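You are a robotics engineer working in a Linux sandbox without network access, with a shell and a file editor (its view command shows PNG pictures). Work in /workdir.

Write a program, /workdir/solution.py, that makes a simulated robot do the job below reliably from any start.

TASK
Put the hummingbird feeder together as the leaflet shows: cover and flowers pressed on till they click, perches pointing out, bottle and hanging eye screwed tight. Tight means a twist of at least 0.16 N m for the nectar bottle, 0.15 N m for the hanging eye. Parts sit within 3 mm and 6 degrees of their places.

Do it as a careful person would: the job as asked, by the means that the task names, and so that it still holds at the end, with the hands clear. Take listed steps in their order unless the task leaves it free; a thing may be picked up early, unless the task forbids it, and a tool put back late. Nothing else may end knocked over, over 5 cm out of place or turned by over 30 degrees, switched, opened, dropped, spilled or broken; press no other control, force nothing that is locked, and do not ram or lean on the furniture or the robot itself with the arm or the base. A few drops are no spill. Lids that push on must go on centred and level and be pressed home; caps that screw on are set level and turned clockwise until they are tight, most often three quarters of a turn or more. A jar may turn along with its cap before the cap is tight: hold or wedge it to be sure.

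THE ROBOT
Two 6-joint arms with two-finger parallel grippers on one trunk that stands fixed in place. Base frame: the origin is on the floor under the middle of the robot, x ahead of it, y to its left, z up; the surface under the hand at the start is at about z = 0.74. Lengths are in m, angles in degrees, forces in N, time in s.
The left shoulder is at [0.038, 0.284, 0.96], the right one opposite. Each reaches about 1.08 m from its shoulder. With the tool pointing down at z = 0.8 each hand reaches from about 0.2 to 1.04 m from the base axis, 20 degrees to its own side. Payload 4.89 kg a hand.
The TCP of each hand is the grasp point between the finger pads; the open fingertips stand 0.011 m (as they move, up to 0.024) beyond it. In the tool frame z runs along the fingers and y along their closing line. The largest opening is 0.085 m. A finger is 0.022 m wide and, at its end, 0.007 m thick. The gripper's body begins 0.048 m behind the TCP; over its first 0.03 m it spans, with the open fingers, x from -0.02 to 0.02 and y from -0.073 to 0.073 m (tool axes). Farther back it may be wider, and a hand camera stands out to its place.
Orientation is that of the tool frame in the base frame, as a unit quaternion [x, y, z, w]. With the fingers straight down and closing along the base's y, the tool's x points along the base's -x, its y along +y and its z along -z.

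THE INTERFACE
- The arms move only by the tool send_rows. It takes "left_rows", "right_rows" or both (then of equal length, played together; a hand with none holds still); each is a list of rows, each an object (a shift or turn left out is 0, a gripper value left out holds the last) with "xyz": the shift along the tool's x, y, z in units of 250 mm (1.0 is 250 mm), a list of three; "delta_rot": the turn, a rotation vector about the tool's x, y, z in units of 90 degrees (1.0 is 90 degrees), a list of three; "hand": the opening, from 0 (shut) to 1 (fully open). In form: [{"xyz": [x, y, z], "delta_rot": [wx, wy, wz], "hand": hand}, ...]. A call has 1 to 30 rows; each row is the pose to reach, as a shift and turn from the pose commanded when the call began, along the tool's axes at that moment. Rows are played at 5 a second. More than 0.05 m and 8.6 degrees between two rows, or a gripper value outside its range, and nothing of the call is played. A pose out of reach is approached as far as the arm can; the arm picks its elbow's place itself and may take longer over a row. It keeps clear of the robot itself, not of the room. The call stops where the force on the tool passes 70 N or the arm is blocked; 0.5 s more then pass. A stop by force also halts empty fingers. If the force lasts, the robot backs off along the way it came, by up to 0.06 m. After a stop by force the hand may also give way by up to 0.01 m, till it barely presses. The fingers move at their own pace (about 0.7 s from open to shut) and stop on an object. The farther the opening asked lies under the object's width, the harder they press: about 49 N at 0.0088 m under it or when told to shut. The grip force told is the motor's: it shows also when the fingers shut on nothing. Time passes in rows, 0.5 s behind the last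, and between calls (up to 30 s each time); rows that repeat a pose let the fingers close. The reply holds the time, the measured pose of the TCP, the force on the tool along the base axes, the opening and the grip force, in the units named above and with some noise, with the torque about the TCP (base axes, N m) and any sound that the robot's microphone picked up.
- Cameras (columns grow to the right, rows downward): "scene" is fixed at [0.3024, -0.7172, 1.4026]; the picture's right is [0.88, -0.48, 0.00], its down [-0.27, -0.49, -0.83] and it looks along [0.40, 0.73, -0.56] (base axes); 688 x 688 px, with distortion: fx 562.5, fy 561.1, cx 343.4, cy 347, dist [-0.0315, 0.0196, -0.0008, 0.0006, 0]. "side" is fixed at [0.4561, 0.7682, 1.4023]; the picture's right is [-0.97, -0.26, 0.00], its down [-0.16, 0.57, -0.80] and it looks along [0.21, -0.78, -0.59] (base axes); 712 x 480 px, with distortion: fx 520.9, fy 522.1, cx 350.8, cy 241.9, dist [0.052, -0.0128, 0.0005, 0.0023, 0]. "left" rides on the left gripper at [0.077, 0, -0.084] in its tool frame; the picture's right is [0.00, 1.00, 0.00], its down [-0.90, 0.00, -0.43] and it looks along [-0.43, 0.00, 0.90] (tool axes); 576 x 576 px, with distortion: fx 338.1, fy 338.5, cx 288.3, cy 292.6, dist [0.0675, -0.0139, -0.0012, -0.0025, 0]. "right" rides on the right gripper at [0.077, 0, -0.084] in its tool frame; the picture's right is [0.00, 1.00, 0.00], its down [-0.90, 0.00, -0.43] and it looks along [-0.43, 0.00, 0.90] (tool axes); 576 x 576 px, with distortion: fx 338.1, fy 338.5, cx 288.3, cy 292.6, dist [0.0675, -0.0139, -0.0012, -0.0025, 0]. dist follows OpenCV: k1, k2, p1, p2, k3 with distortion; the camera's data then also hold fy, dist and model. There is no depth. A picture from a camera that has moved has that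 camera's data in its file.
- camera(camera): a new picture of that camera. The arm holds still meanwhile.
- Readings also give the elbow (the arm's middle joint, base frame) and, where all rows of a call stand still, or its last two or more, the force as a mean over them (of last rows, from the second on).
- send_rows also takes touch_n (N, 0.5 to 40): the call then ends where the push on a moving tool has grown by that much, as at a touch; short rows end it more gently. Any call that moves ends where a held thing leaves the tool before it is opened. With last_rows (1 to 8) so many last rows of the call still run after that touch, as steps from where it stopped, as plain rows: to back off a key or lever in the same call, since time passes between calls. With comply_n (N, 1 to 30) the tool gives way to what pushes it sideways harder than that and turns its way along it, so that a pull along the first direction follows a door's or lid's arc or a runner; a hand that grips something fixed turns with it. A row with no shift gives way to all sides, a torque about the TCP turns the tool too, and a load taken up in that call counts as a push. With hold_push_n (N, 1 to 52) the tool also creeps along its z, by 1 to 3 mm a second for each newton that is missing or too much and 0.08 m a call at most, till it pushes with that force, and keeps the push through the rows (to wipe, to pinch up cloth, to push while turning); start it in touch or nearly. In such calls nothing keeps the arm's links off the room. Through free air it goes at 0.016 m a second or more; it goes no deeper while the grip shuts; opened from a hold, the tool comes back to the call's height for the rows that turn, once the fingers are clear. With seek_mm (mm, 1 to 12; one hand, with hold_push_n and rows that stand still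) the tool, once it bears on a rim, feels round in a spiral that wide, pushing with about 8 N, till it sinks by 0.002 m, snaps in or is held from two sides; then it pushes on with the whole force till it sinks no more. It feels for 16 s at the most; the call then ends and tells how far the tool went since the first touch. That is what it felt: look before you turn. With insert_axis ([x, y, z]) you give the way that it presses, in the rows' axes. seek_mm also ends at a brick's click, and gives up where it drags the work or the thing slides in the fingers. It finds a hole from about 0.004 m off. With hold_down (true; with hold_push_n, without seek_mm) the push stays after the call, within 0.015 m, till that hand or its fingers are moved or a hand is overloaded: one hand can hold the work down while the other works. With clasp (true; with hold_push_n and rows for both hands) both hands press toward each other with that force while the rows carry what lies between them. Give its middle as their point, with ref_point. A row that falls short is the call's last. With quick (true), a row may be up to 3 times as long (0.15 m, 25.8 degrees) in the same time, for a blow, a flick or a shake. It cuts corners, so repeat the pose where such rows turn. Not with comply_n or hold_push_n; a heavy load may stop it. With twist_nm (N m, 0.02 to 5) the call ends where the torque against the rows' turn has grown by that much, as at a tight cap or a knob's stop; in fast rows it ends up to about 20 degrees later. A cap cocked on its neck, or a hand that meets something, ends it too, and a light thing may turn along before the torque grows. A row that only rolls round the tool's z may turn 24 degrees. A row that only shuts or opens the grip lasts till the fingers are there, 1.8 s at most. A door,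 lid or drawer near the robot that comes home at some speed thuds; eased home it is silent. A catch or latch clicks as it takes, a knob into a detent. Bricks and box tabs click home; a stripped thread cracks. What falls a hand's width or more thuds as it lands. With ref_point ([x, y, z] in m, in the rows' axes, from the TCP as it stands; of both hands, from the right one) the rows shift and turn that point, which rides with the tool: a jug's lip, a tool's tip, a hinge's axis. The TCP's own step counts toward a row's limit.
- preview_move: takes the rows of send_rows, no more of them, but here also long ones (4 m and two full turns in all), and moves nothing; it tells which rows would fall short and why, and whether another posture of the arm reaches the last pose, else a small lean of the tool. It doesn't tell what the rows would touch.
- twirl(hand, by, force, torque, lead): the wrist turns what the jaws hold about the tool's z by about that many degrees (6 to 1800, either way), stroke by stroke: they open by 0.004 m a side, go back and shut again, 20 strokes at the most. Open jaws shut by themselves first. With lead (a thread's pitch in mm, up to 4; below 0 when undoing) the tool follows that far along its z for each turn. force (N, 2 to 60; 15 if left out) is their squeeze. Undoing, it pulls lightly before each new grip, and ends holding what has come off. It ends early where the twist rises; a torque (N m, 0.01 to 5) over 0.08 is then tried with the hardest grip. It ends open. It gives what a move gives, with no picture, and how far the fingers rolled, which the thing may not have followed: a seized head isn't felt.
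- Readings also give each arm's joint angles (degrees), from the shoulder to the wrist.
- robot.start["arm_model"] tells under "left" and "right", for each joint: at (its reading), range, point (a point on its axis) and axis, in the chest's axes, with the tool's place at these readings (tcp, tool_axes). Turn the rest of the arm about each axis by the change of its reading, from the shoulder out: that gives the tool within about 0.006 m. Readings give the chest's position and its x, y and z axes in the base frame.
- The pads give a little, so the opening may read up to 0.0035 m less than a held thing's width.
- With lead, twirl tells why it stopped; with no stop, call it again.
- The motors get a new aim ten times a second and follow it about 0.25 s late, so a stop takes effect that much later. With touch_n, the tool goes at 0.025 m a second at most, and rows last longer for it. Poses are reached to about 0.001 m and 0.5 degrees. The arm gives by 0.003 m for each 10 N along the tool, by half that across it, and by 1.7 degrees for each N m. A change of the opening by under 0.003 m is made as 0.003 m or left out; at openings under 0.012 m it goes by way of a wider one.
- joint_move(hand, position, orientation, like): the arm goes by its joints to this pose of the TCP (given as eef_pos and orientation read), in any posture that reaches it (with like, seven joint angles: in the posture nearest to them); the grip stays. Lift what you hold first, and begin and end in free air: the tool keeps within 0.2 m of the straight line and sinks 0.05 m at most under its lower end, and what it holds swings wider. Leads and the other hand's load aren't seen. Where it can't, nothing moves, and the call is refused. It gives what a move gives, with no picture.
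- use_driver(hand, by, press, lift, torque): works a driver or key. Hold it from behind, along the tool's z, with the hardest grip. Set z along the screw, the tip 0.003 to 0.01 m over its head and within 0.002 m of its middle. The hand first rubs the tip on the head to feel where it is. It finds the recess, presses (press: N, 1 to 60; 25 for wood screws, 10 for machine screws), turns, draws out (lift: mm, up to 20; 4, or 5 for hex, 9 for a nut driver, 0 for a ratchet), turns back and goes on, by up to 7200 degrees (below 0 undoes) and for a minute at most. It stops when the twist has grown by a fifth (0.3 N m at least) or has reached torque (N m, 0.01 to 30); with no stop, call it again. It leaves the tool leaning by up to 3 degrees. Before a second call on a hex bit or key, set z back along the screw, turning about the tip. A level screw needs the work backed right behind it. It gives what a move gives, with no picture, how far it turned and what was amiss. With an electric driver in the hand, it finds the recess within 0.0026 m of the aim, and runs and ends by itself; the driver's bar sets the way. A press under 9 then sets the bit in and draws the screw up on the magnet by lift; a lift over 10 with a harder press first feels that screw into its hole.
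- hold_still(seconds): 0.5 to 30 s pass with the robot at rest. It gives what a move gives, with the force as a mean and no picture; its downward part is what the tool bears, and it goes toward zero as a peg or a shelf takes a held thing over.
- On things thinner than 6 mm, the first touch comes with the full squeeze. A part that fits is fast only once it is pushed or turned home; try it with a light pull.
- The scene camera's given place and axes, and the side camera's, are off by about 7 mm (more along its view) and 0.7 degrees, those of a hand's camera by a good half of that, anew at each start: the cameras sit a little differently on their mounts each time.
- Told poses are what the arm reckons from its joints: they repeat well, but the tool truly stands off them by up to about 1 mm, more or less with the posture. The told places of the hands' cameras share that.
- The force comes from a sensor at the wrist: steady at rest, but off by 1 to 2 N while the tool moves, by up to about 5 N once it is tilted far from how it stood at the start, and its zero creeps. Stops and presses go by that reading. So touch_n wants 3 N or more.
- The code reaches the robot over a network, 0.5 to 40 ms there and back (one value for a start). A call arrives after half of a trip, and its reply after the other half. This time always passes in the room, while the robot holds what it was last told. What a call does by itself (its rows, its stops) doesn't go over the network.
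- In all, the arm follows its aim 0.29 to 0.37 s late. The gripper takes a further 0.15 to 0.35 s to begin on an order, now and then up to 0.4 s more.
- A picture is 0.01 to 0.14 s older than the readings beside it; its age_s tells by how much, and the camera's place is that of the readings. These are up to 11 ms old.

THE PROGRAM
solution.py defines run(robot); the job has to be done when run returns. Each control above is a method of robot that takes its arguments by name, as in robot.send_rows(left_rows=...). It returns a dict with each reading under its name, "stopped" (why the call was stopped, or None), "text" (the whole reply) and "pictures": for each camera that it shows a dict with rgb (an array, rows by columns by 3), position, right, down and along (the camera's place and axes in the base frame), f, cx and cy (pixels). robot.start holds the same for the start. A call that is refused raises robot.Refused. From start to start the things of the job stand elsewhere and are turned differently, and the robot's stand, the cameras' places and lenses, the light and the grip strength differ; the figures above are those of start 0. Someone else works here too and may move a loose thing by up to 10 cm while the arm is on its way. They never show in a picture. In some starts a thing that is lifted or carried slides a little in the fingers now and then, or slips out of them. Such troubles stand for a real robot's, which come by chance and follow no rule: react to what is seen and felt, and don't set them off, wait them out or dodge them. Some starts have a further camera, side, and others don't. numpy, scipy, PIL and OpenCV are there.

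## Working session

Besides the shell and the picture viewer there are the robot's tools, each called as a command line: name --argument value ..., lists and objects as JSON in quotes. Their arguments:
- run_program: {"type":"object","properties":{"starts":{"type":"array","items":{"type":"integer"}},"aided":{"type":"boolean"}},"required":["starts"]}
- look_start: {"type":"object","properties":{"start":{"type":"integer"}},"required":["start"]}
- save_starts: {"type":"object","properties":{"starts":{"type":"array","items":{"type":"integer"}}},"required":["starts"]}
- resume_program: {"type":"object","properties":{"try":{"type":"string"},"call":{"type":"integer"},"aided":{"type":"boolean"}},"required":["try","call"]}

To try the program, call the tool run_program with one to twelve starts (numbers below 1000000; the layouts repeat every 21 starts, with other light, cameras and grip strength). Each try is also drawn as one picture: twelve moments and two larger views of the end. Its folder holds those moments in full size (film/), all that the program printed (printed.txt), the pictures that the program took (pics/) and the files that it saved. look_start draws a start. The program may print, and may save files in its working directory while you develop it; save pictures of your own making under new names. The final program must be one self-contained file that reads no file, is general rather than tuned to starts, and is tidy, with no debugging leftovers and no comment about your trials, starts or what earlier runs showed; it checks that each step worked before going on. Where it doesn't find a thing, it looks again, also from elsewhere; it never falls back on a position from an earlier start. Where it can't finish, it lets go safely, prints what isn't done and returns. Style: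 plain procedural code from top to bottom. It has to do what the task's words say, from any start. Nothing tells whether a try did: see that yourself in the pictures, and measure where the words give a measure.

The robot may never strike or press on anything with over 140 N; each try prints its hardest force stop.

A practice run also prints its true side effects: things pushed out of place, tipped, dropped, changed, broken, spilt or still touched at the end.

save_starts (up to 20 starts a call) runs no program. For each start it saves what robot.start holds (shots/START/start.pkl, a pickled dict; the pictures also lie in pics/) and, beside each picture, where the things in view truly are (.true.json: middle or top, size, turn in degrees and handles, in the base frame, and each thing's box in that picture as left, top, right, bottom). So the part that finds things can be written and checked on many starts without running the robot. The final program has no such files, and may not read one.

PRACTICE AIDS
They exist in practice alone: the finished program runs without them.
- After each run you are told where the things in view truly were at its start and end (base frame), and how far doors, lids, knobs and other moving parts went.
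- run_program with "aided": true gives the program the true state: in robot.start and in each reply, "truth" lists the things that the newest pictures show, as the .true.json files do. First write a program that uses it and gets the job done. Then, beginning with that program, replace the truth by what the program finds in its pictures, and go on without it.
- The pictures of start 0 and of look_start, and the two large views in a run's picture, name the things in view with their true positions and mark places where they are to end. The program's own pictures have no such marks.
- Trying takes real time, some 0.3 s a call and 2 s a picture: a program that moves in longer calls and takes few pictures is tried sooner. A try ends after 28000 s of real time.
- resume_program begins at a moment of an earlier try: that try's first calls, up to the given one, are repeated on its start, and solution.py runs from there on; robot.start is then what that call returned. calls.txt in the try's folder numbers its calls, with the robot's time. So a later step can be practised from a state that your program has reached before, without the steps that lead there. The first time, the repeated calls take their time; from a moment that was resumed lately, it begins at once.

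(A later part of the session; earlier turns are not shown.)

```bash
cd /workdir; ls; cat build.sh; wc -l src/*.py; cat src/a_shapes.py src/b_arm.py
```

```text
all.txt
build.sh
c1.py
c2.py
cl.py
core.py
dbg.py
e1.py
e10.py
e11.py
e12.py
e13.py
e14.py
e15.py
e16.py
e17.py
e18.py
e2.py
e3.py
e4.py
e5.py
e6.py
e7.py
e8.py
e9.py
ed.py
f1.py
k1.py
k2.py
lg.sh
lib0.py
m1.py
m2.py
m3.py
m4.py
mont.py
o1.txt
o2.txt
p1.py
p2.py
p3.py
pics
q.py
q2.py
rows31.py
rp.py
rp2.py
runs
shots
show.py
solution.py
src
src_bak1
src_bak2
src_bak3
start0
t.py
t1.py
t5.py
tr.py
v
v1.py
v2.py
v3.py
v4.py
vis0.py
#!/bin/bash
# build.sh [extra files]: joins the sources into solution.py
cd /workdir; cat src/a_shapes.py src/b_arm.py src/c_see.py src/d_plan.py src/e_do.py > core.py; cat core.py "$@" > solution.py
  231 src/a_shapes.py
  167 src/b_arm.py
  383 src/c_see.py
  248 src/d_plan.py
  454 src/e_do.py
 1483 total
"""Puts the hummingbird feeder together with two arms.

The hand cameras pick the parts out by colour and fit their shapes to the outlines. Each part is
gripped in the least awkward way that clears its neighbours, passed to the other hand where it has
to be turned upright, measured in the fingers and lowered onto its seat by touch. Then it is pressed
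till it clicks or screwed till it is tight, and looked at before the next part is begun.

Poses are 4 x 4 matrices in the base frame. Lengths are in mm and angles in degrees.
"""
from itertools import product

import cv2
import numpy as np
from numpy.linalg import inv, norm
from scipy.ndimage import map_coordinates
from scipy.spatial import ConvexHull, cKDTree
from scipy.spatial.transform import Rotation

TABLE = 740.0
HANDS = ("left", "right")
OTHER = {"left": "right", "right": "left"}
SIDE = {"left": 1, "right": -1}
WIDE = 85.0

world = {}   # the robot, its last reply, the arms' models and the cameras' mounts
things = []  # what is known to stand on the table, to sit on the feeder or to be in a hand
held = {}    # hand: the thing in it


# ---------------------------------------------------------------- poses

def shift(x=0.0, y=0.0, z=0.0):
    pose = np.eye(4)
    pose[:3, 3] = x, y, z
    return pose


def turn(x=0.0, y=0.0, z=0.0):
    """The pose of a rotation vector."""
    pose = np.eye(4)
    pose[:3, :3] = cv2.Rodrigues(np.radians([x, y, z]))[0]
    return pose


def turn_of(pose):
    return np.degrees(Rotation.from_matrix(pose[:3, :3]).as_rotvec())


def turn_onto(start, end):
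    """The least turn that takes one direction into another."""
    axis = np.cross(start, end)
    angle = np.degrees(np.arctan2(norm(axis), np.dot(start, end)))
    return turn(*angle * axis / norm(axis)) if norm(axis) > 1e-9 else turn(y=angle)


def about(point, motion):
    return shift(*point) @ motion @ shift(*-np.asarray(point))


def placed(pose, points):
    return points @ pose[:3, :3].T + pose[:3, 3]


def angle_between(first, second):
    return np.degrees(np.arccos(np.clip(np.dot(first, second) / norm(first) / norm(second), -1, 1)))


def between(start, end, step=45.0, angle=8.0):
    """Evenly spaced poses that lead from start to end."""
    way, swing = end[:3, 3] - start[:3, 3], turn_of(inv(start) @ end)
    count = int(np.ceil(max(norm(way) / step, norm(swing) / angle, 1)))
    return [shift(*way * k / count) @ start @ turn(*swing * k / count) for k in range(1, count + 1)]


UP = np.array([0.0, 0.0, 1.0])
DOWN = turn(y=180)


# ---------------------------------------------------------------- the parts

def lathe(profile, x=0.0, sides=48):
    angles = np.arange(sides) * 2 * np.pi / sides
    return np.vstack([np.c_[x + r * np.cos(angles), r * np.sin(angles), np.full(sides, z)] for r, z in profile])


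def box(x0, x1, y0, y1, z0, z1):
    return np.array([[x, y, z] for x in (x0, x1) for y in (y0, y1) for z in (z0, z1)], float)


def rod(start, end, radius, sides=12):
    way = np.subtract(end, start)
    return placed(shift(*start) @ turn_onto(UP, way), lathe([(radius, 0), (radius, norm(way))], sides=sides))


def around(piece, count):
    return [placed(turn(z=360 * k / count), piece) for k in range(count)]


def skin(pieces, spacing=4.0):
    """Points all over the surface of convex pieces."""
    points = []
    for piece in pieces:
        faces = np.unique(ConvexHull(piece).equations.round(4), axis=0)
        axes = [np.linspace(a, b, int((b - a) / spacing) + 2) for a, b in zip(piece.min(0), piece.max(0))]
        grid = np.stack(np.meshgrid(*axes), -1).reshape(-1, 3)
        heights = grid @ faces[:, :3].T + faces[:, 3]
        near = np.abs(heights.max(1)) < spacing / 2
        points += [piece, (grid - heights.max(1)[:, None] * faces[heights.argmax(1), :3])[near]]
    return np.vstack(points)


# A shape is a set of convex pieces for each of its colours, the main colour first. Its origin lies
# under its axis, and z points up as the part sits in the finished feeder.
BASIN = lathe([(52, 0), (60, 8), (60, 28)], sides=72)
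COVER = [lathe([(56, 0), (64, 5.5), (64, 10.5), (63.2, 12)], sides=72), lathe([(19, 12), (19, 28)], sides=24),
         *around(box(55, 77.7, -6.7, 6.7, 3.3, 11.2), 4)]
SHAPES = {
    "basin": {"red": [BASIN]},
    "cover": {"red": COVER},
    "base": {"red": [BASIN] + [piece + 19 * UP for piece in COVER]},
    "flower": {"yellow": [lathe([(2.4, 0), (3.7, 3), (3.7, 9)], sides=12),
                          lathe([(6.5, 9), (6.5, 19.8), (4.9, 22.3)], sides=16),
                          *around(lathe([(5, 9), (5, 11)], x=7.9, sides=16), 5)]},
    "perch": {"green": [box(-4, 4, -4, 4, 0, 12),
                        np.vstack([box(-5, 5, -5, 5, 12, 28), box(-6, 6, -5, 5, 13, 27), box(-5, 5, -6, 6, 13, 27)]),
                        rod((0, 0, 18.2), (14.3, 0, 18.2), 2.5), rod((14.3, 0, 18.2), (38, 0, 3), 2.5),
                        rod((38, -20, 3), (38, 20, 3), 3)]},
    "bottle": {"pink": [lathe([(15, 0), (15, 20)], sides=24),
                        lathe([(15, 18), (28, 34), (28, 102), (25, 107), (18, 110)], sides=32)],
               "red": [lathe([(16.8, 110), (16.8, 114)], sides=32)],
               "brass": [lathe([(3, 114), (3, 126)], sides=8)]},
    "moat": {"red": [lathe([(20, 0), (27, 16)])]},
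    "eye": {"green": [lathe([(8, 0), (8, 17)], sides=24), rod((0, -4, 30), (0, 4, 30), 14.3, sides=32)]},
    "flower holder": {"wood": [box(-92, 92, -20, 20, 0, 14)]},
    "bottle holder": {"wood": [box(-38, 38, -38, 38, 0, 10), lathe([(11, 10), (11, 26)], sides=12)]},
}
COLOUR = {kind: next(iter(shape)) for kind, shape in SHAPES.items()}
SKIN = {kind: skin(sum(shape.values(), [])) for kind, shape in SHAPES.items()}
SKIN["basin"] = SKIN["basin"][(SKIN["basin"][:, 2] < 4) | (norm(SKIN["basin"][:, :2], axis=1) > 55)]  # it is hollow
MIDDLE = {kind: (points.min(0) + points.max(0)) / 2 for kind, points in SKIN.items()}

# The ways a thing can lie: its own direction that then points down, and the turn after which it looks alike.
LIES = {
    "basin": [((0, 0, -1), 1)],
    "cover": [((0, 0, -1), 90)],
    "base": [((0, 0, -1), 90)],
    "flower": [((0, 0, -1), 72), ((-0.66, 0, -0.75), 360), ((-0.87, 0, 0.5), 360), ((0, 0, 1), 72)],
    "perch": [((0, 0, -1), 360), ((0.56, 0, 0.83), 360), ((-0.32, 0.95, 0), 360), ((-0.32, -0.95, 0), 360),
              ((0, 0.84, 0.54), 360), ((0, -0.84, 0.54), 360), ((-1, 0, 0), 360)],
    "bottle": [((1, 0, 0), 360), ((0, 0, -1), 1)],
    "moat": [((0, 0, -1), 1), ((0, 0, 1), 1)],
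    "eye": [((0, 0.99, 0.14), 360), ((0, 0, -1), 180)],
    "flower holder": [((0, 0, -1), 180)],
    "bottle holder": [((0, 0, -1), 90)],
}

# Where the parts sit, from the middle of the basin's foot.
QUARTERS = [turn(z=yaw) for yaw in (0, 90, 180, 270)]
SEATS = {
    "cover": [shift(z=19)],
    "flower": [quarter @ shift(45, 0, 24) for quarter in QUARTERS],
    "perch": [quarter @ shift(70, 0, 19) for quarter in QUARTERS],
    "bottle": [shift(z=31)],
    "moat": [shift(z=145)],
    "eye": [shift(z=148)],
}
# A part's height over its seat when it meets the rim, and when it has gone in as far as it goes freely.
ENTRY = {"cover": (9, 2), "flower": (8, 1), "perch": (12, 0), "bottle": (16, 6), "moat": (12, 0), "eye": (9, 4.5)}
SAG = about((0, 0, 6), turn(y=6))  # a perch hangs in its socket's play
# Of the parts that screw on: pitch, the wrist's stroke, the opening in which they stand free, the turn that is too much.
THREADS = {"bottle": (3.2, 220, 72, 1500), "eye": (1.0, 180, 42, 3000)}
TIGHT = 0.26  # N m, with room over what the bottle and the eye ask for

# Ways to pinch a part: width, the height that the pads stay over, how far the tips go past the axis
# when they come from the side, the pinch's distance from the axis, turns about the axis, leans from it.
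ALL_ROUND = np.arange(0, 360, 15)
LEANS = (0, -15, 15, -30, 30, -45, 45)
PINCHES = {
    "basin": [(3, 12, 11, radius, ALL_ROUND, LEANS) for radius in (58.5, -58.5)],
    "cover": [(38, 14, 11, 0, ALL_ROUND, LEANS)],
    "flower": [(12.8, 12.3, 11, 0, ALL_ROUND, LEANS)],
    "perch": [(12, 15, 11, 0, (0, 180), LEANS), (12, 22, 11, 0, (90, 270), LEANS)],
    "bottle": [(56, 72, 11, 0, ALL_ROUND, (0,))],
    "moat": [(54, 4, 11, 0, ALL_ROUND, LEANS)],
    "eye": [(8, 21, 11, 0, (0, 180), (0,))],
}
# Pinches of an end that leave the top free for the other hand, with that end's place for the distance.
# Here the pads stay under the height.
SIDEWAYS = [sign * lean for sign in (1, -1) for lean in (60, 75, 90, 105, 120)]
FOOT = turn(x=180)
LOW_PINCHES = {
    "flower": [(7.4, 7.2, 5, FOOT, ALL_ROUND, (0, -30, 30, -60, 60, -75, 75, -90, 90))],
    "perch": [(8, 10.5, 4, FOOT, (0, 90, 180, 270), range(-90, 91, 15)),
              *[(6, 14, 4, shift(38, 20 * side, 3) @ turn(x=-90 * side), ALL_ROUND[::3], (0, -20, 20, -90, 90))
                for side in (1, -1)]],
    "bottle": [(56, 60, 14, FOOT, ALL_ROUND, SIDEWAYS)],
    "moat": [(51, 13, 11, FOOT, ALL_ROUND, LEANS)],
    "eye": [(16, 15, 5, FOOT, ALL_ROUND, SIDEWAYS + [-45, 45, -98, 98])],
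}


def middle_of(kind, pose):
    return placed(pose, MIDDLE[kind])


def loose(kind):
    return [thing for thing in things if thing["kind"] == kind and "seat" not in thing and "grip" not in thing]


def mounted(kind):
    return [thing for thing in things if thing["kind"] == kind and "seat" in thing]


def missing():
    """The parts that aren't on the feeder yet, in the leaflet's order."""
    return [kind for kind, seats in SEATS.items() if kind in world["kinds"] for _ in seats[len(mounted(kind)):]]


def forget(thing):
    things[:] = [other for other in things if other is not thing]


def set_pose(thing, pose):
    """Notes a thing's place; what sits on the feeder goes with its base."""
    thing["pose"] = pose
    if thing["kind"] == "base":
        for other in things:
            if "seat" in other:
                other["pose"] = pose @ other["seat"]


# ---------------------------------------------------------------- the hands and arms

def fingertip(opening):
    """How far the fingertips stand beyond the TCP."""
    return np.sqrt(57.15 ** 2 - (opening / 2 - 5.3) ** 2) - 32.4


def hand_boxes(opening):
    """Boxes round the pad, finger, links, body and camera, for the tool's side with positive y."""
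    tip, half = fingertip(opening), opening / 2
    return np.array([[-11, 11, half, half + 7.5, tip - 19, tip],
                     [-11, 11, half, half + 17, tip - 37, tip - 19],
                     [-20, 20, max(half - 11, 0), half + 31, -48, tip - 37],
                     [-38, 38, 0, max(half + 31, 60), -140, -48],
                     [38, 102, 0, 26, -128, -72]])


def hand_points(opening, count=2):
    grids = [np.meshgrid(*[np.linspace(a, b, count) for a, b in part.reshape(3, 2)]) for part in hand_boxes(opening)]
    points = np.vstack([np.stack(grid, -1).reshape(-1, 3) for grid in grids])
    return np.vstack([points, points * (1, -1, 1)])


def hand_gap(tool, boxes, points):
    """The least distance between the hand's boxes and points."""
    local = placed(inv(tool), points)
    local[:, 1] = np.abs(local[:, 1])
    outside = np.maximum(np.maximum(boxes[:, None, 0::2] - local, local - boxes[:, None, 1::2]), 0)
    return np.sqrt((outside ** 2).sum(2).min())


def arm_pose(hand, angles):
    """The tool's pose and the joints' places and axes for six joint angles."""
    model = world["arms"][hand]
    pose, points, axes = world["chest"], [], []
    for angle, at, point, axis in zip(angles, model["at"], model["point"], model["axis"]):
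        points.append(placed(pose, point))
        axes.append(pose[:3, :3] @ axis)
        pose = pose @ about(point, turn(*axis * (angle - at)))
    return pose @ model["tool"], np.array(points), np.array(axes)


def arm_angles(hand, tool):
    """Joint angles that reach a pose with some room to their limits, or None."""
    model = world["arms"][hand]
    angles = model["at"].copy()
    for _ in range(30):
        pose, points, axes = arm_pose(hand, angles)
        error = np.r_[tool[:3, 3] - pose[:3, 3], 300 * np.radians(turn_of(tool @ inv(pose)))]
        if norm(error) < 0.5:
            angles[5] = (angles[5] + 180) % 360 - 180
            room = np.minimum(angles - model["range"][:, 0], model["range"][:, 1] - angles)
            return angles if room.min() > 6 and room[2] > 14 and 20 < angles[4] < 160 else None
        slopes = np.vstack([np.cross(axes, pose[:3, 3] - points).T, 300 * axes.T])
        step = np.degrees(slopes.T @ np.linalg.solve(slopes @ slopes.T + 100 * np.eye(6), error))
        angles += step / max(1, np.abs(step[:5]).max() / 25)
        angles[2] = max(angles[2], 8)
    return None


def outward(hand, point):
    """The level direction from the arm's first joint to a point."""
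    way = (point - placed(world["chest"], world["arms"][hand]["point"][0])) * (1, 1, 0)
    return way / norm(way)


def tool_of(hand):
    pose = shift(*1000 * np.array(world["reply"][hand + "_eef_pos"]))
    pose[:3, :3] = Rotation.from_quat(world["reply"][hand + "_orientation"]).as_matrix()
    return pose


def angles_of(hand):
    return np.delete(world["reply"][hand + "_joint angles"], 2)


def roll_of(hand):
    """The angle of the wrist's last joint, counted about the tool's z for either arm."""
    model = world["arms"][hand]
    return angles_of(hand)[5] * np.sign(model["axis"][5] @ model["tool"][:3, 2])


def opening_of(hand):
    return 1000 * world["reply"][hand + "_gripper_width"]


def load_on(hand):
    """The upward force on the tool and the twist about the upright."""
    return np.array([world["reply"][hand + "_contact_force"][2], world["reply"][hand + "_moment"][2]])


def send(hand, poses, opening=None, **options):
    """Moves the tool through poses, counted from where it is measured. Tells whether it got through."""
    for first in range(0, len(poses), 30):
        rows, start = [], inv(poses[first - 1] if first else tool_of(hand))
        for pose in poses[first:first + 30]:
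            rows.append({"xyz": list((start @ pose)[:3, 3] / 250), "delta_rot": list(turn_of(start @ pose) / 90)})
            if opening is not None:
                rows[-1]["hand"] = float(np.clip(opening / WIDE, 0, 1))
        reply = world["reply"] = world["robot"].send_rows(**{hand + "_rows": rows}, **options)
        world["clicked"] |= any("heard" in line and ("snap" in line or "click" in line)
                                for line in reply["text"].splitlines())
        if hand in held:
            held[hand]["pose"] = tool_of(hand) @ held[hand]["grip"]
        if reply["stopped"]:
            world["slipped"] |= "left the tool" in reply["stopped"]
            return False
    return True


def move(hand, goal, opening=None, step=45.0, **options):
    """Moves the tool in a straight line and lets it settle."""
    return send(hand, between(tool_of(hand), goal, step) + [goal], opening, **options)


def set_fingers(hand, opening):
    send(hand, [tool_of(hand)] * 2, opening)
    return opening_of(hand)


def shortfall(hand, tool):
    """How far the hand, with what it holds, hangs under the height at which it clears everything."""
    points = hand_points(0)
    if hand in held:
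        points = np.vstack([points, placed(held[hand]["grip"], SKIN[held[hand]["kind"]])])
    tops = [placed(thing["pose"], SKIN[thing["kind"]])[:, 2].max() for thing in things if "grip" not in thing]
    return max(0.0, max([TABLE + 55] + tops) + 20 - placed(tool, points)[:, 2].min())


def overhead(hand, tool):
    """The pose over this one that clears everything, drawn in toward the arm as far as reach demands."""
    raised = shift(z=shortfall(hand, tool)) @ tool
    for pull in range(0, 161, 20):
        pose = shift(*-pull * outward(hand, tool[:3, 3])) @ raised
        angles = arm_angles(hand, pose)
        if angles is not None:
            return pose, angles
    return raised, None


def travel(hand, goal, opening=None, alone=True):
    """Goes up, across with each joint turning evenly, and down to the goal. The other arm makes room first."""
    if alone:
        park(OTHER[hand])
    start = tool_of(hand)
    if norm(goal[:3, 3] - start[:3, 3]) < 25 and norm(turn_of(inv(start) @ goal)) < 10:
        return move(hand, goal, opening)
    (first, first_angles), (last, last_angles) = overhead(hand, start), overhead(hand, goal)
    if last_angles is None:
        return False
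    if first_angles is None:
        first_angles = angles_of(hand)
    count = len(between(first, last)) + int(abs(last_angles[5] - first_angles[5]) // 180) * 20
    across = [arm_pose(hand, angles)[0] for angles in np.linspace(first_angles, last_angles, count + 2)[1:-1]]
    poses = [start]
    for pose in [first] + [shift(z=shortfall(hand, pose)) @ pose for pose in across] + [last, goal]:
        if not np.allclose(pose, poses[-1], atol=1e-4):
            poses += between(poses[-1], pose, 48.0, 8.4)
    return send(hand, poses[1:] + [goal], opening) and norm(tool_of(hand)[:3, 3] - goal[:3, 3]) < 6


def park(hand):
    pose = shift(430, 520 * SIDE[hand], 1030) @ DOWN
    if norm(tool_of(hand)[:3, 3] - pose[:3, 3]) > 30:
        travel(hand, pose, alone=False)
```

```bash
cd /workdir; cat src/c_see.py
```

```text
# ---------------------------------------------------------------- seeing

def read_picture(hand, picture, tool, opening):
    """Undoes the lens and the colour cast, and marks the parts' colours and what the fingers hide."""
    focal, centre = picture["f"], np.array([picture["cx"], picture["cy"]])
    lens = np.array([[focal, 0, centre[0]], [0, picture["fy"], centre[1]], [0, 0, 1]])
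    plain = np.array([[focal, 0, centre[0]], [0, focal, centre[1]], [0, 0, 1]])
    rgb = cv2.undistort(picture["rgb"], lens, np.array(picture["dist"], float), None, plain).astype(np.float32)
    sample = rgb[::4, ::4].reshape(-1, 3)
    grey = sample[(sample.max(1) > 90) & (np.ptp(sample, axis=1) < 0.28 * sample.max(1))]
    rgb /= np.median(grey / grey.mean(1, keepdims=True), axis=0)
    smooth = cv2.GaussianBlur(rgb, (0, 0), 0.7)
    r, g, b = np.moveaxis(smooth, 2, 0)
    rosy, warm = (r - g) / (r + 12), (g - b) / (r + 12)
    masks = {"green": (g - np.maximum(r, b)) / (g + 12) > 0.17,
             "yellow": ((warm > 0.42) & (g > 0.66 * r) | (warm > 0.25) & (rosy < 0.42 * warm)) & (r > 0.95 * g),
             "red": (rosy > 0.36) & (warm < 0.13)}
    masks["pink"] = (rosy > 0.05) & (warm < 0.3 * rosy) & ~masks["red"]
    masks["wood"] = (rosy > 0.1) & (warm > 0.15) & ~masks["yellow"]
    for colour, mask in masks.items():
        mask = mask.astype(np.uint8)
        if colour in ("pink", "wood"):
            mask = cv2.morphologyEx(cv2.medianBlur(mask, 5), cv2.MORPH_OPEN, np.ones((5, 5), np.uint8))
            mask = 1 - grown(~grown(mask, 6), 6).astype(np.uint8)
        borders = cv2.findContours(mask, cv2.RETR_EXTERNAL, cv2.CHAIN_APPROX_NONE)[0]
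        masks[colour] = cv2.drawContours(mask, borders, -1, 1, cv2.FILLED) > 0
    masks["pink"] &= ~masks["red"]
    view = {"hand": hand, "camera": camera_pose(picture), "tool": tool, "focal": focal, "centre": centre,
            "rgb": rgb, "masks": masks}
    tip, half = fingertip(opening), opening / 2
    pad = box(-12, 12, half - 0.5, half + 9, tip - 40, tip + 1)
    pads = paint(outlines(view, [pad, pad * (1, -1, 1)], tool), rgb.shape[:2])
    dark = (smooth.max(2) < 75) & (np.ptp(smooth, axis=2) < 14)
    view["hidden"] = grown(dark | pads, 1)
    covered = view["hidden"].copy()
    view["edges"] = {}
    for colour, mask in masks.items():
        view["edges"][colour] = find_edges(rgb, mask, covered)
        covered |= mask
    view["covered"] = covered
    return view


def camera_pose(picture):
    pose = shift(*1000 * np.array(picture["position"]))
    pose[:3, :3] = Rotation.from_matrix(np.array([picture["right"], picture["down"], picture["along"]]).T).as_matrix()
    return pose


def look(hand):
    picture = world["robot"].camera(camera=hand)["pictures"][hand]
    return read_picture(hand, picture, tool_of(hand), opening_of(hand))


def find_edges(rgb, mask, covered):
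    """Points on a mask's border, to a fraction of a pixel, with their outward directions."""
    borders = cv2.findContours(mask.astype(np.uint8), cv2.RETR_EXTERNAL, cv2.CHAIN_APPROX_NONE)[0]
    points = np.vstack([np.zeros((0, 2), int)] + [border[::2, 0] for border in borders if len(border) > 20])
    soft = cv2.GaussianBlur(mask.astype(np.float32), (0, 0), 1.5)
    normals = -np.stack([cv2.Sobel(soft, cv2.CV_32F, *order)[points[:, 1], points[:, 0]]
                         for order in ((1, 0), (0, 1))], 1)
    normals /= norm(normals, axis=1, keepdims=True) + 1e-9
    probes = points[:, None] + np.arange(-2, 3.1, 0.5)[:, None] * normals[:, None]
    colours = np.stack([map_coordinates(rgb[..., k], probes[..., ::-1].T, order=1, mode="nearest").T
                        for k in range(3)], 2)
    contrast = colours[:, :1] - colours[:, -1:]
    share = ((colours - colours[:, -1:]) * contrast).sum(2) / ((contrast ** 2).sum(2) + 1e-6)
    points = points + (np.clip(share, 0, 1).sum(1, keepdims=True) / 2 - 2.25) * normals
    column, row = np.clip(np.round(probes[:, -1]).astype(int), 0, len(mask) - 1).T
    keep = (points.min(1) > 4) & (points.max(1) < len(mask) - 5) & ~(mask | covered)[row, column]
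    return points[keep], normals[keep]


def camera_of(view):
    return view["camera"] @ world["mount error"][view["hand"]]


def project(view, points):
    local = placed(inv(camera_of(view)), points)
    return view["centre"] + view["focal"] * local[..., :2] / np.maximum(local[..., 2:], 20)


def on_level(view, pixel, height):
    """The point at a height that a pixel shows."""
    camera = camera_of(view)
    ray = camera[:3, :3] @ np.r_[(pixel - view["centre"]) / view["focal"], 1]
    return camera[:3, 3] + ray * (height - camera[2, 3]) / min(ray[2], -1e-3)


def outlines(view, pieces, pose):
    return [cv2.convexHull(project(view, placed(pose, piece)).astype(np.float32))[:, 0] for piece in pieces]


def paint(polygons, size, corner=(0, 0), scale=1.0):
    """The pixels whose middles lie within any of the convex polygons."""
    fine = np.zeros((3 * size[0], 3 * size[1]), np.uint8)
    for polygon in polygons:
        cv2.fillConvexPoly(fine, np.round(((polygon - corner) * scale * 3 + 1) * 16).astype(np.int32), 1, shift=4)
    return fine[1::3, 1::3] > 0


def grown(mask, radius):
    return cv2.dilate(mask.astype(np.uint8), cv2.getStructuringElement(cv2.MORPH_ELLIPSE, (2 * radius + 1,) * 2)) > 0


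def stencil(view, kind, pose, scale=1.0):
    """A thing's silhouette and a band round it, with the picture's pixel at their corner."""
    polygons = outlines(view, SHAPES[kind][COLOUR[kind]], pose)
    low, high = np.vstack(polygons).min(0), np.vstack(polygons).max(0)
    band = int(np.clip(round(0.07 * (high - low).max() * scale), 2, 6))
    corner = np.floor(low - (band + 1) / scale)
    size = np.ceil((high - corner) * scale).astype(int)[::-1] + band + 2
    inside = paint(polygons, size, corner, scale)
    return inside, grown(inside, band) & ~inside, corner


def cut_out(image, corner, size, scale=1.0, border=0.0):
    if scale < 1:
        image = cv2.blur(image.astype(np.float32), (int(0.5 / scale) * 2 + 1,) * 2)
    mapping = np.array([[scale, 0, -scale * corner[0]], [0, scale, -scale * corner[1]]])
    return cv2.warpAffine(image.astype(np.float32), mapping, (int(size[1]), int(size[0])), borderValue=border)


def in_sight(view, kind, pose):
    local = placed(inv(camera_of(view)), middle_of(kind, pose))
    return 40 < local[2] and norm(local) < 560 and np.abs(local[:2]).max() < 0.85 * local[2]


def same_place(thing, kind, pose):
    return COLOUR[thing["kind"]] == COLOUR[kind] and norm(middle_of(thing["kind"], thing["pose"]) - middle_of(kind, pose)) < 16


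def silhouettes(view, listed, colour=None):
    """The outlines of the listed things, or of what they have of one colour."""
    return [polygon for thing in listed if placed(inv(camera_of(view)), thing["pose"][:3, 3])[2] > 60
            for own, pieces in SHAPES[thing["kind"]].items() if colour in (None, own)
            for polygon in outlines(view, pieces, thing["pose"])]


def apart_from_others(views, thing):
    """The views without the edges that other things of the same colour make."""
    colour, others, kept = COLOUR[thing["kind"]], [other for other in things if other is not thing], []
    for view in views:
        points, normals = view["edges"][colour]
        taken = grown(paint(silhouettes(view, others, colour), view["hidden"].shape), 3)[tuple(points.T[::-1].astype(int))]
        kept.append(view | {"edges": view["edges"] | {colour: (points[~taken], normals[~taken])}})
    return kept


def likeness(views, kind, pose):
    """How well the pictures show a thing at a pose (1 at best), and in how many it would be seen.

    What others of its colour fill doesn't count, nor what higher things or unknown ones may hide.
    """
    scores, weights, middle = [0.0], [1e-6], middle_of(kind, pose)
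    others = [thing for thing in things if norm((thing["pose"][:3, 3] - middle)[:2]) < 220 and not same_place(thing, kind, pose)]
    higher = [thing for thing in others if middle_of(thing["kind"], thing["pose"])[2] > middle[2]]
    for view in views:
        if in_sight(view, kind, pose):
            inside, band, corner = stencil(view, kind, pose)
            own, hidden, covered = (cut_out(mask, corner, inside.shape, border=border) > 0 for mask, border in
                                    ((view["masks"][COLOUR[kind]], 0), (view["hidden"], 1), (view["covered"], 1)))
            taken = paint(silhouettes(view, others, COLOUR[kind]) + silhouettes(view, higher), inside.shape, corner)
            clear = ~grown(taken, 2) & (own | ~hidden)
            shown = clear & (own | ~covered | paint(silhouettes(view, others), inside.shape, corner))
            if shown[inside].mean() > (0.15 if kind == "base" else 0.3) and (band & clear).any():
                scores.append(own[inside & shown].mean() - own[band & clear].mean())
                weights.append(shown[inside].mean())
    return np.average(scores, weights=weights), sum(weights)


def outline_gaps(view, colour, pieces, pose, gate):
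    """For the edges near a shape's outline: their distance from it, its normal and its point in space."""
    corners = [placed(pose, piece) for piece in pieces]
    pixels = [project(view, piece) for piece in corners]
    edges, normals = view["edges"][colour]
    near = ((edges > np.vstack(pixels).min(0) - gate) & (edges < np.vstack(pixels).max(0) + gate)).all(1)
    edges, normals = edges[near], normals[near]
    gaps, across, points = np.full(len(edges), np.inf), np.zeros((len(edges), 2)), np.zeros((len(edges), 3))
    for corner, pixel in zip(corners, pixels):
        starts = cv2.convexHull(pixel.astype(np.float32), returnPoints=False)[:, 0]
        ends = np.roll(starts, -1)
        sides = pixel[ends] - pixel[starts]
        lengths = norm(sides, axis=1) + 1e-9
        out = sides[:, ::-1] * (1, -1) / lengths[:, None]
        heights = np.where(lengths > 1e-3, edges @ out.T - (out * pixel[starts]).sum(1), -np.inf)
        nearer = heights.max(1) < gaps
        k = heights.argmax(1)[nearer]
        share = np.clip(((edges[nearer] - pixel[starts[k]]) * sides[k]).sum(1) / lengths[k] ** 2, 0, 1)[:, None]
        gaps[nearer], across[nearer] = heights.max(1)[nearer], out[k]
        points[nearer] = (1 - share) * corner[starts[k]] + share * corner[ends[k]]
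    keep = (np.abs(gaps) < gate) & ((across * normals).sum(1) > 0.5)
    return gaps[keep], across[keep], points[keep]


def fit(views, kind, pose, spread, axes=np.eye(3), pivot=None, calibrate=False):
    """Moves a shape till its outlines lie on the pictures' edges.

    spread tells how far it may be off along the axes and about them, through its middle or a pivot.
    The outlines may also swell a little, as blur makes them, and a flower may spin on its stem.
    With calibrate, the camera's place on its mount is found as well.
    """
    views = [view for view in views if in_sight(view, kind, pose)]
    firmness = 1 / np.r_[spread, 0.5, 30 if kind == "flower" else 0.001, [4] * 3, [0.5] * 3][:14 if calibrate else 8]
    total = np.zeros(len(firmness))
    for gate in (30, 30, 20) * calibrate + (14, 14, 10, 7, 5, 3, 3, 2, 2):
        middle = middle_of(kind, pose) if pivot is None else pivot
        rows, wanted = [np.diag(firmness)], [-firmness * total]
        for view in views:
            camera = camera_of(view)
            for colour in SHAPES[kind].keys() & view["edges"].keys():
                gaps, across, points = outline_gaps(view, colour, SHAPES[kind][colour], pose, gate)
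                local = placed(inv(camera), points)
                pull = np.c_[across, -(across * local[:, :2]).sum(1) / local[:, 2]] * view["focal"] / local[:, 2:]
                force = pull @ camera[:3, :3].T
                slopes = np.c_[force @ axes, np.radians(np.cross(points - middle, force)) @ axes, np.ones(len(gaps)),
                               np.radians(np.cross(points - pose[:3, 3], force)) @ pose[:3, 2],
                               -pull, -np.radians(np.cross(local, pull))][:, :len(total)]
                weights = (1 - (gaps / gate) ** 2) / max(1.0, gate / 3) * (0.3 if colour == "pink" else 1.0)
                rows.append(slopes * weights[:, None])
                wanted.append((gaps - total[6]) * weights)
        step = np.linalg.lstsq(np.vstack(rows), np.concatenate(wanted), rcond=None)[0]
        total += step
        pose = shift(*axes @ step[:3]) @ about(middle, turn(*axes @ step[3:6])) @ pose @ turn(z=step[7])
        if calibrate:
            hand = views[0]["hand"]
            world["mount error"][hand] = world["mount error"][hand] @ shift(*step[8:11]) @ turn(*step[11:])
    return pose


FLAT = (30, 30, 0.001, 0.001, 0.001, 30)  # the spread of a thing that lies flat on its support
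LEANING = (30, 30, 6, 12, 12, 30)          # and of one that may lean on another


def lying(kind, down, yaw, point, level):
    """The pose of a thing that lies on a level with its middle over a point."""
    pose = turn(z=yaw) @ turn_onto(down, -UP)
    middle = middle_of(kind, pose)
    return shift(point[0] - middle[0], point[1] - middle[1], level - placed(pose, SKIN[kind])[:, 2].min()) @ pose


def aligned(views, pose, yaws):
    """The base's pose after the turn at which its sockets and the parts on it fall best on their colours."""
    marks = [("red", points) for points in around(box(68, 75, -5, 5, 22, 30), 4)]
    marks += [(COLOUR[thing["kind"]], placed(thing["seat"], SKIN[thing["kind"]][::5]))
              for thing in mounted("flower") + mounted("perch")]
    poses, match = np.array([pose @ turn(z=yaw) for yaw in yaws]), -0.001 * np.abs(yaws)
    for view in views:
        for colour, points in marks:
            pixels = project(view, points @ poses[:, :3, :3].transpose(0, 2, 1) + pose[:3, 3])
            match += map_coordinates(view["masks"][colour].astype(float), pixels.T[::-1], order=0).mean(0) / len(views)
    return poses[match.argmax()]


def settle(views, kind, pose):
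    """Fits a thing as lying flat or, where several pictures show that clearly better, as leaning."""
    pose = fit(views, kind, pose, FLAT)
    if kind == "base":
        pose = fit(views, kind, aligned(views, pose, np.arange(-44, 45, 2)), FLAT)
    score, seen = likeness(views, kind, pose)
    if seen > 1.2 and score < 0.85 and kind != "base":
        leaning = fit(views, kind, pose, LEANING)
        height = placed(leaning, SKIN[kind])[:, 2].min() - TABLE
        leaning = fit(views, kind, shift(z=max(-height, 0)) @ leaning, FLAT)
        better = likeness(views, kind, leaning)[0]
        if better > score + 0.05 and (height > 5 or angle_between(leaning[2, :3], pose[2, :3]) > 5):
            return leaning, better - 0.04
    return pose, score


def guesses(view, kind, blob, fresh, level):
    """For each way to lie and each turn, the place in a blob where a thing's silhouette matches best."""
    spot = np.array([blob[0] + blob[2] / 2, blob[1] + blob[3] / 2])
    span = np.ptp(SKIN[kind], axis=0).max() * view["focal"] / norm(on_level(view, spot, level) - camera_of(view)[:3, 3])
    if fresh[blob[1]:blob[1] + blob[3], blob[0]:blob[0] + blob[2]].sum() < 0.04 * span ** 2:
        return []
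    scale = min(1.0, 48 / span)
    corner, size = blob[:2] - span, np.ceil((blob[[3, 2]] + 2 * span) * scale)
    own = cut_out(fresh, corner, size, scale)
    signs = own - (1 - cut_out(view["covered"], corner, size, scale, border=1.0))
    found = []
    for down, period in LIES[kind]:
        for yaw in range(0, period, 15):
            height = middle_of(kind, lying(kind, down, 0, (0, 0), level))[2]
            pose = lying(kind, down, yaw, on_level(view, spot, height), level)
            inside, band, origin = stencil(view, kind, pose, scale)
            if (np.array(inside.shape) <= size).all():
                match = (cv2.matchTemplate(signs, inside.astype(np.float32), cv2.TM_CCORR) / inside.sum()
                         - cv2.matchTemplate(own, band.astype(np.float32), cv2.TM_CCORR) / band.sum())
                _, score, _, best = cv2.minMaxLoc(match)
                point = on_level(view, spot + corner + np.array(best) / scale - origin, height)
                found.append((score, kind, lying(kind, down, yaw, point, level)))
    return found


def on_table(point):
    return 470 < point[0] < 1100 and abs(point[1]) < 600


def identify(view, views, colour, blob, fresh):
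    """The thing that explains a blob of colour best in all the pictures, or None."""
    point = on_level(view, blob[:2] + blob[2:4] / 2, TABLE + 12)
    if not on_table(point) or norm(point - camera_of(view)[:3, 3]) > 520:
        return None
    kinds = [kind for kind in world["kinds"] if COLOUR[kind] == colour]
    found = [guess for kind in kinds for guess in guesses(view, kind, blob, fresh, TABLE)]
    if any(norm((point - base["pose"][:3, 3])[:2]) < 90 for base in loose("base")):
        found += [guess for kind in kinds if kind in ("flower", "perch", "eye")
                  for guess in guesses(view, kind, blob, fresh, TABLE + 31)]
    tried, best = [], {"score": 0.7 if colour == "red" else 0.55}
    found.sort(key=lambda guess: -guess[0])
    for score, kind, pose in found:
        before = [at for other, at in tried if other == kind]
        alike = [at for at in before if norm(pose[2] - at[2]) < 0.1]
        if score > max(0.1, found[0][0] - 0.4) and (
                not alike or len(before) < 4 and all(norm(turn_of(inv(at) @ pose)) > 35 for at in alike)):
            tried.append((kind, pose))
            pose, score = settle(views, kind, fit([view], kind, pose, FLAT))
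            # Things mostly stand upright, and a basin fills nearly all of a cover's outline.
            score += 0.1 * (kind == "basin") - 0.03 * (pose[2, 2] < 0.999)
            # At the back it takes two pictures to tell a part from its drawing on the leaflet.
            if score > best["score"] and likeness(views, kind, pose)[1] > (1.2 if pose[0, 3] > 990 else 0.55):
                if kind == "base":
                    pose = aligned(views, pose, np.arange(-180, 180, 90))
                best = {"kind": kind, "pose": pose, "score": score, "studied": False}
    return best if "kind" in best else None


def unexplained(view, colour):
    """The pixels of a colour that belong to no known thing."""
    return view["masks"][colour] & ~grown(paint(silhouettes(view, things, colour), view["hidden"].shape), 3)


def take_stock(views, colours=("red", "green", "yellow", "pink", "wood")):
    """Brings the list of things up to date: follows those that moved a little, drops those that are gone, adds new ones."""
    for thing in [thing for kind in world["kinds"] for thing in loose(kind)]:
        score, seen = likeness(views, thing["kind"], thing["pose"])
        if seen > 0.55 and score < 0.75:
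            forget(thing)
            pose, score = settle(views, thing["kind"], thing["pose"])
            if score > 0.35:
                things.append(thing)
                set_pose(thing, pose if score > 0.55 else thing["pose"])
    for colour in colours:
        blobs = [(view, blob) for view in views
                 for blob in cv2.connectedComponentsWithStats(unexplained(view, colour).astype(np.uint8))[2][1:] if blob[4] > 60]
        for view, blob in sorted(blobs, key=lambda pair: norm(pair[1][:2] + pair[1][2:4] / 2 - pair[0]["centre"] * (1, 0.75))):
            while True:
                thing = identify(view, views, colour, blob, unexplained(view, colour))
                if thing is None or not add(thing):
                    break


def add(thing):
    """Lists a newly seen thing, unless it is one that is listed there already."""
    if any(same_place(other, thing["kind"], thing["pose"]) for other in things):
        return False
    if thing["kind"] == "base":
        for other in loose("base") + [other for kind in SEATS for other in loose(kind)
                                      if norm(other["pose"][:2, 3] - thing["pose"][:2, 3]) < 80]:
            forget(other)
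    things.append(thing)
    set_pose(thing, thing["pose"])
    return True


def facing(hand, orientation, point, distance, spot=(0, -0.23)):
    """The pose, turned like orientation and high enough, whose camera has a point at a spot of its picture."""
    ray = orientation[:3, :3] @ world["mount"][:3, :3] @ np.r_[spot, 1] / norm(np.r_[spot, 1])
    pose = shift(*point - ray * distance - placed(orientation, world["mount"][:3, 3])) @ orientation
    return shift(*ray * shortfall(hand, pose) / min(ray[2], -0.5)) @ pose


def look_at(hand, point, distance, yaw=0, spot=(0, -0.23)):
    """Takes a picture of a point, with the tool leaning outward as far as reach demands. Gives a list of views."""
    for lean in range(0, 51, 10):
        orientation = turn(*lean * np.cross(outward(hand, point), UP)) @ turn(z=yaw) @ DOWN
        pose = facing(hand, orientation, point, distance, spot)
        if arm_angles(hand, pose) is not None:
            return [look(hand)] if travel(hand, pose, None if hand in held else WIDE) else []
    return []
```

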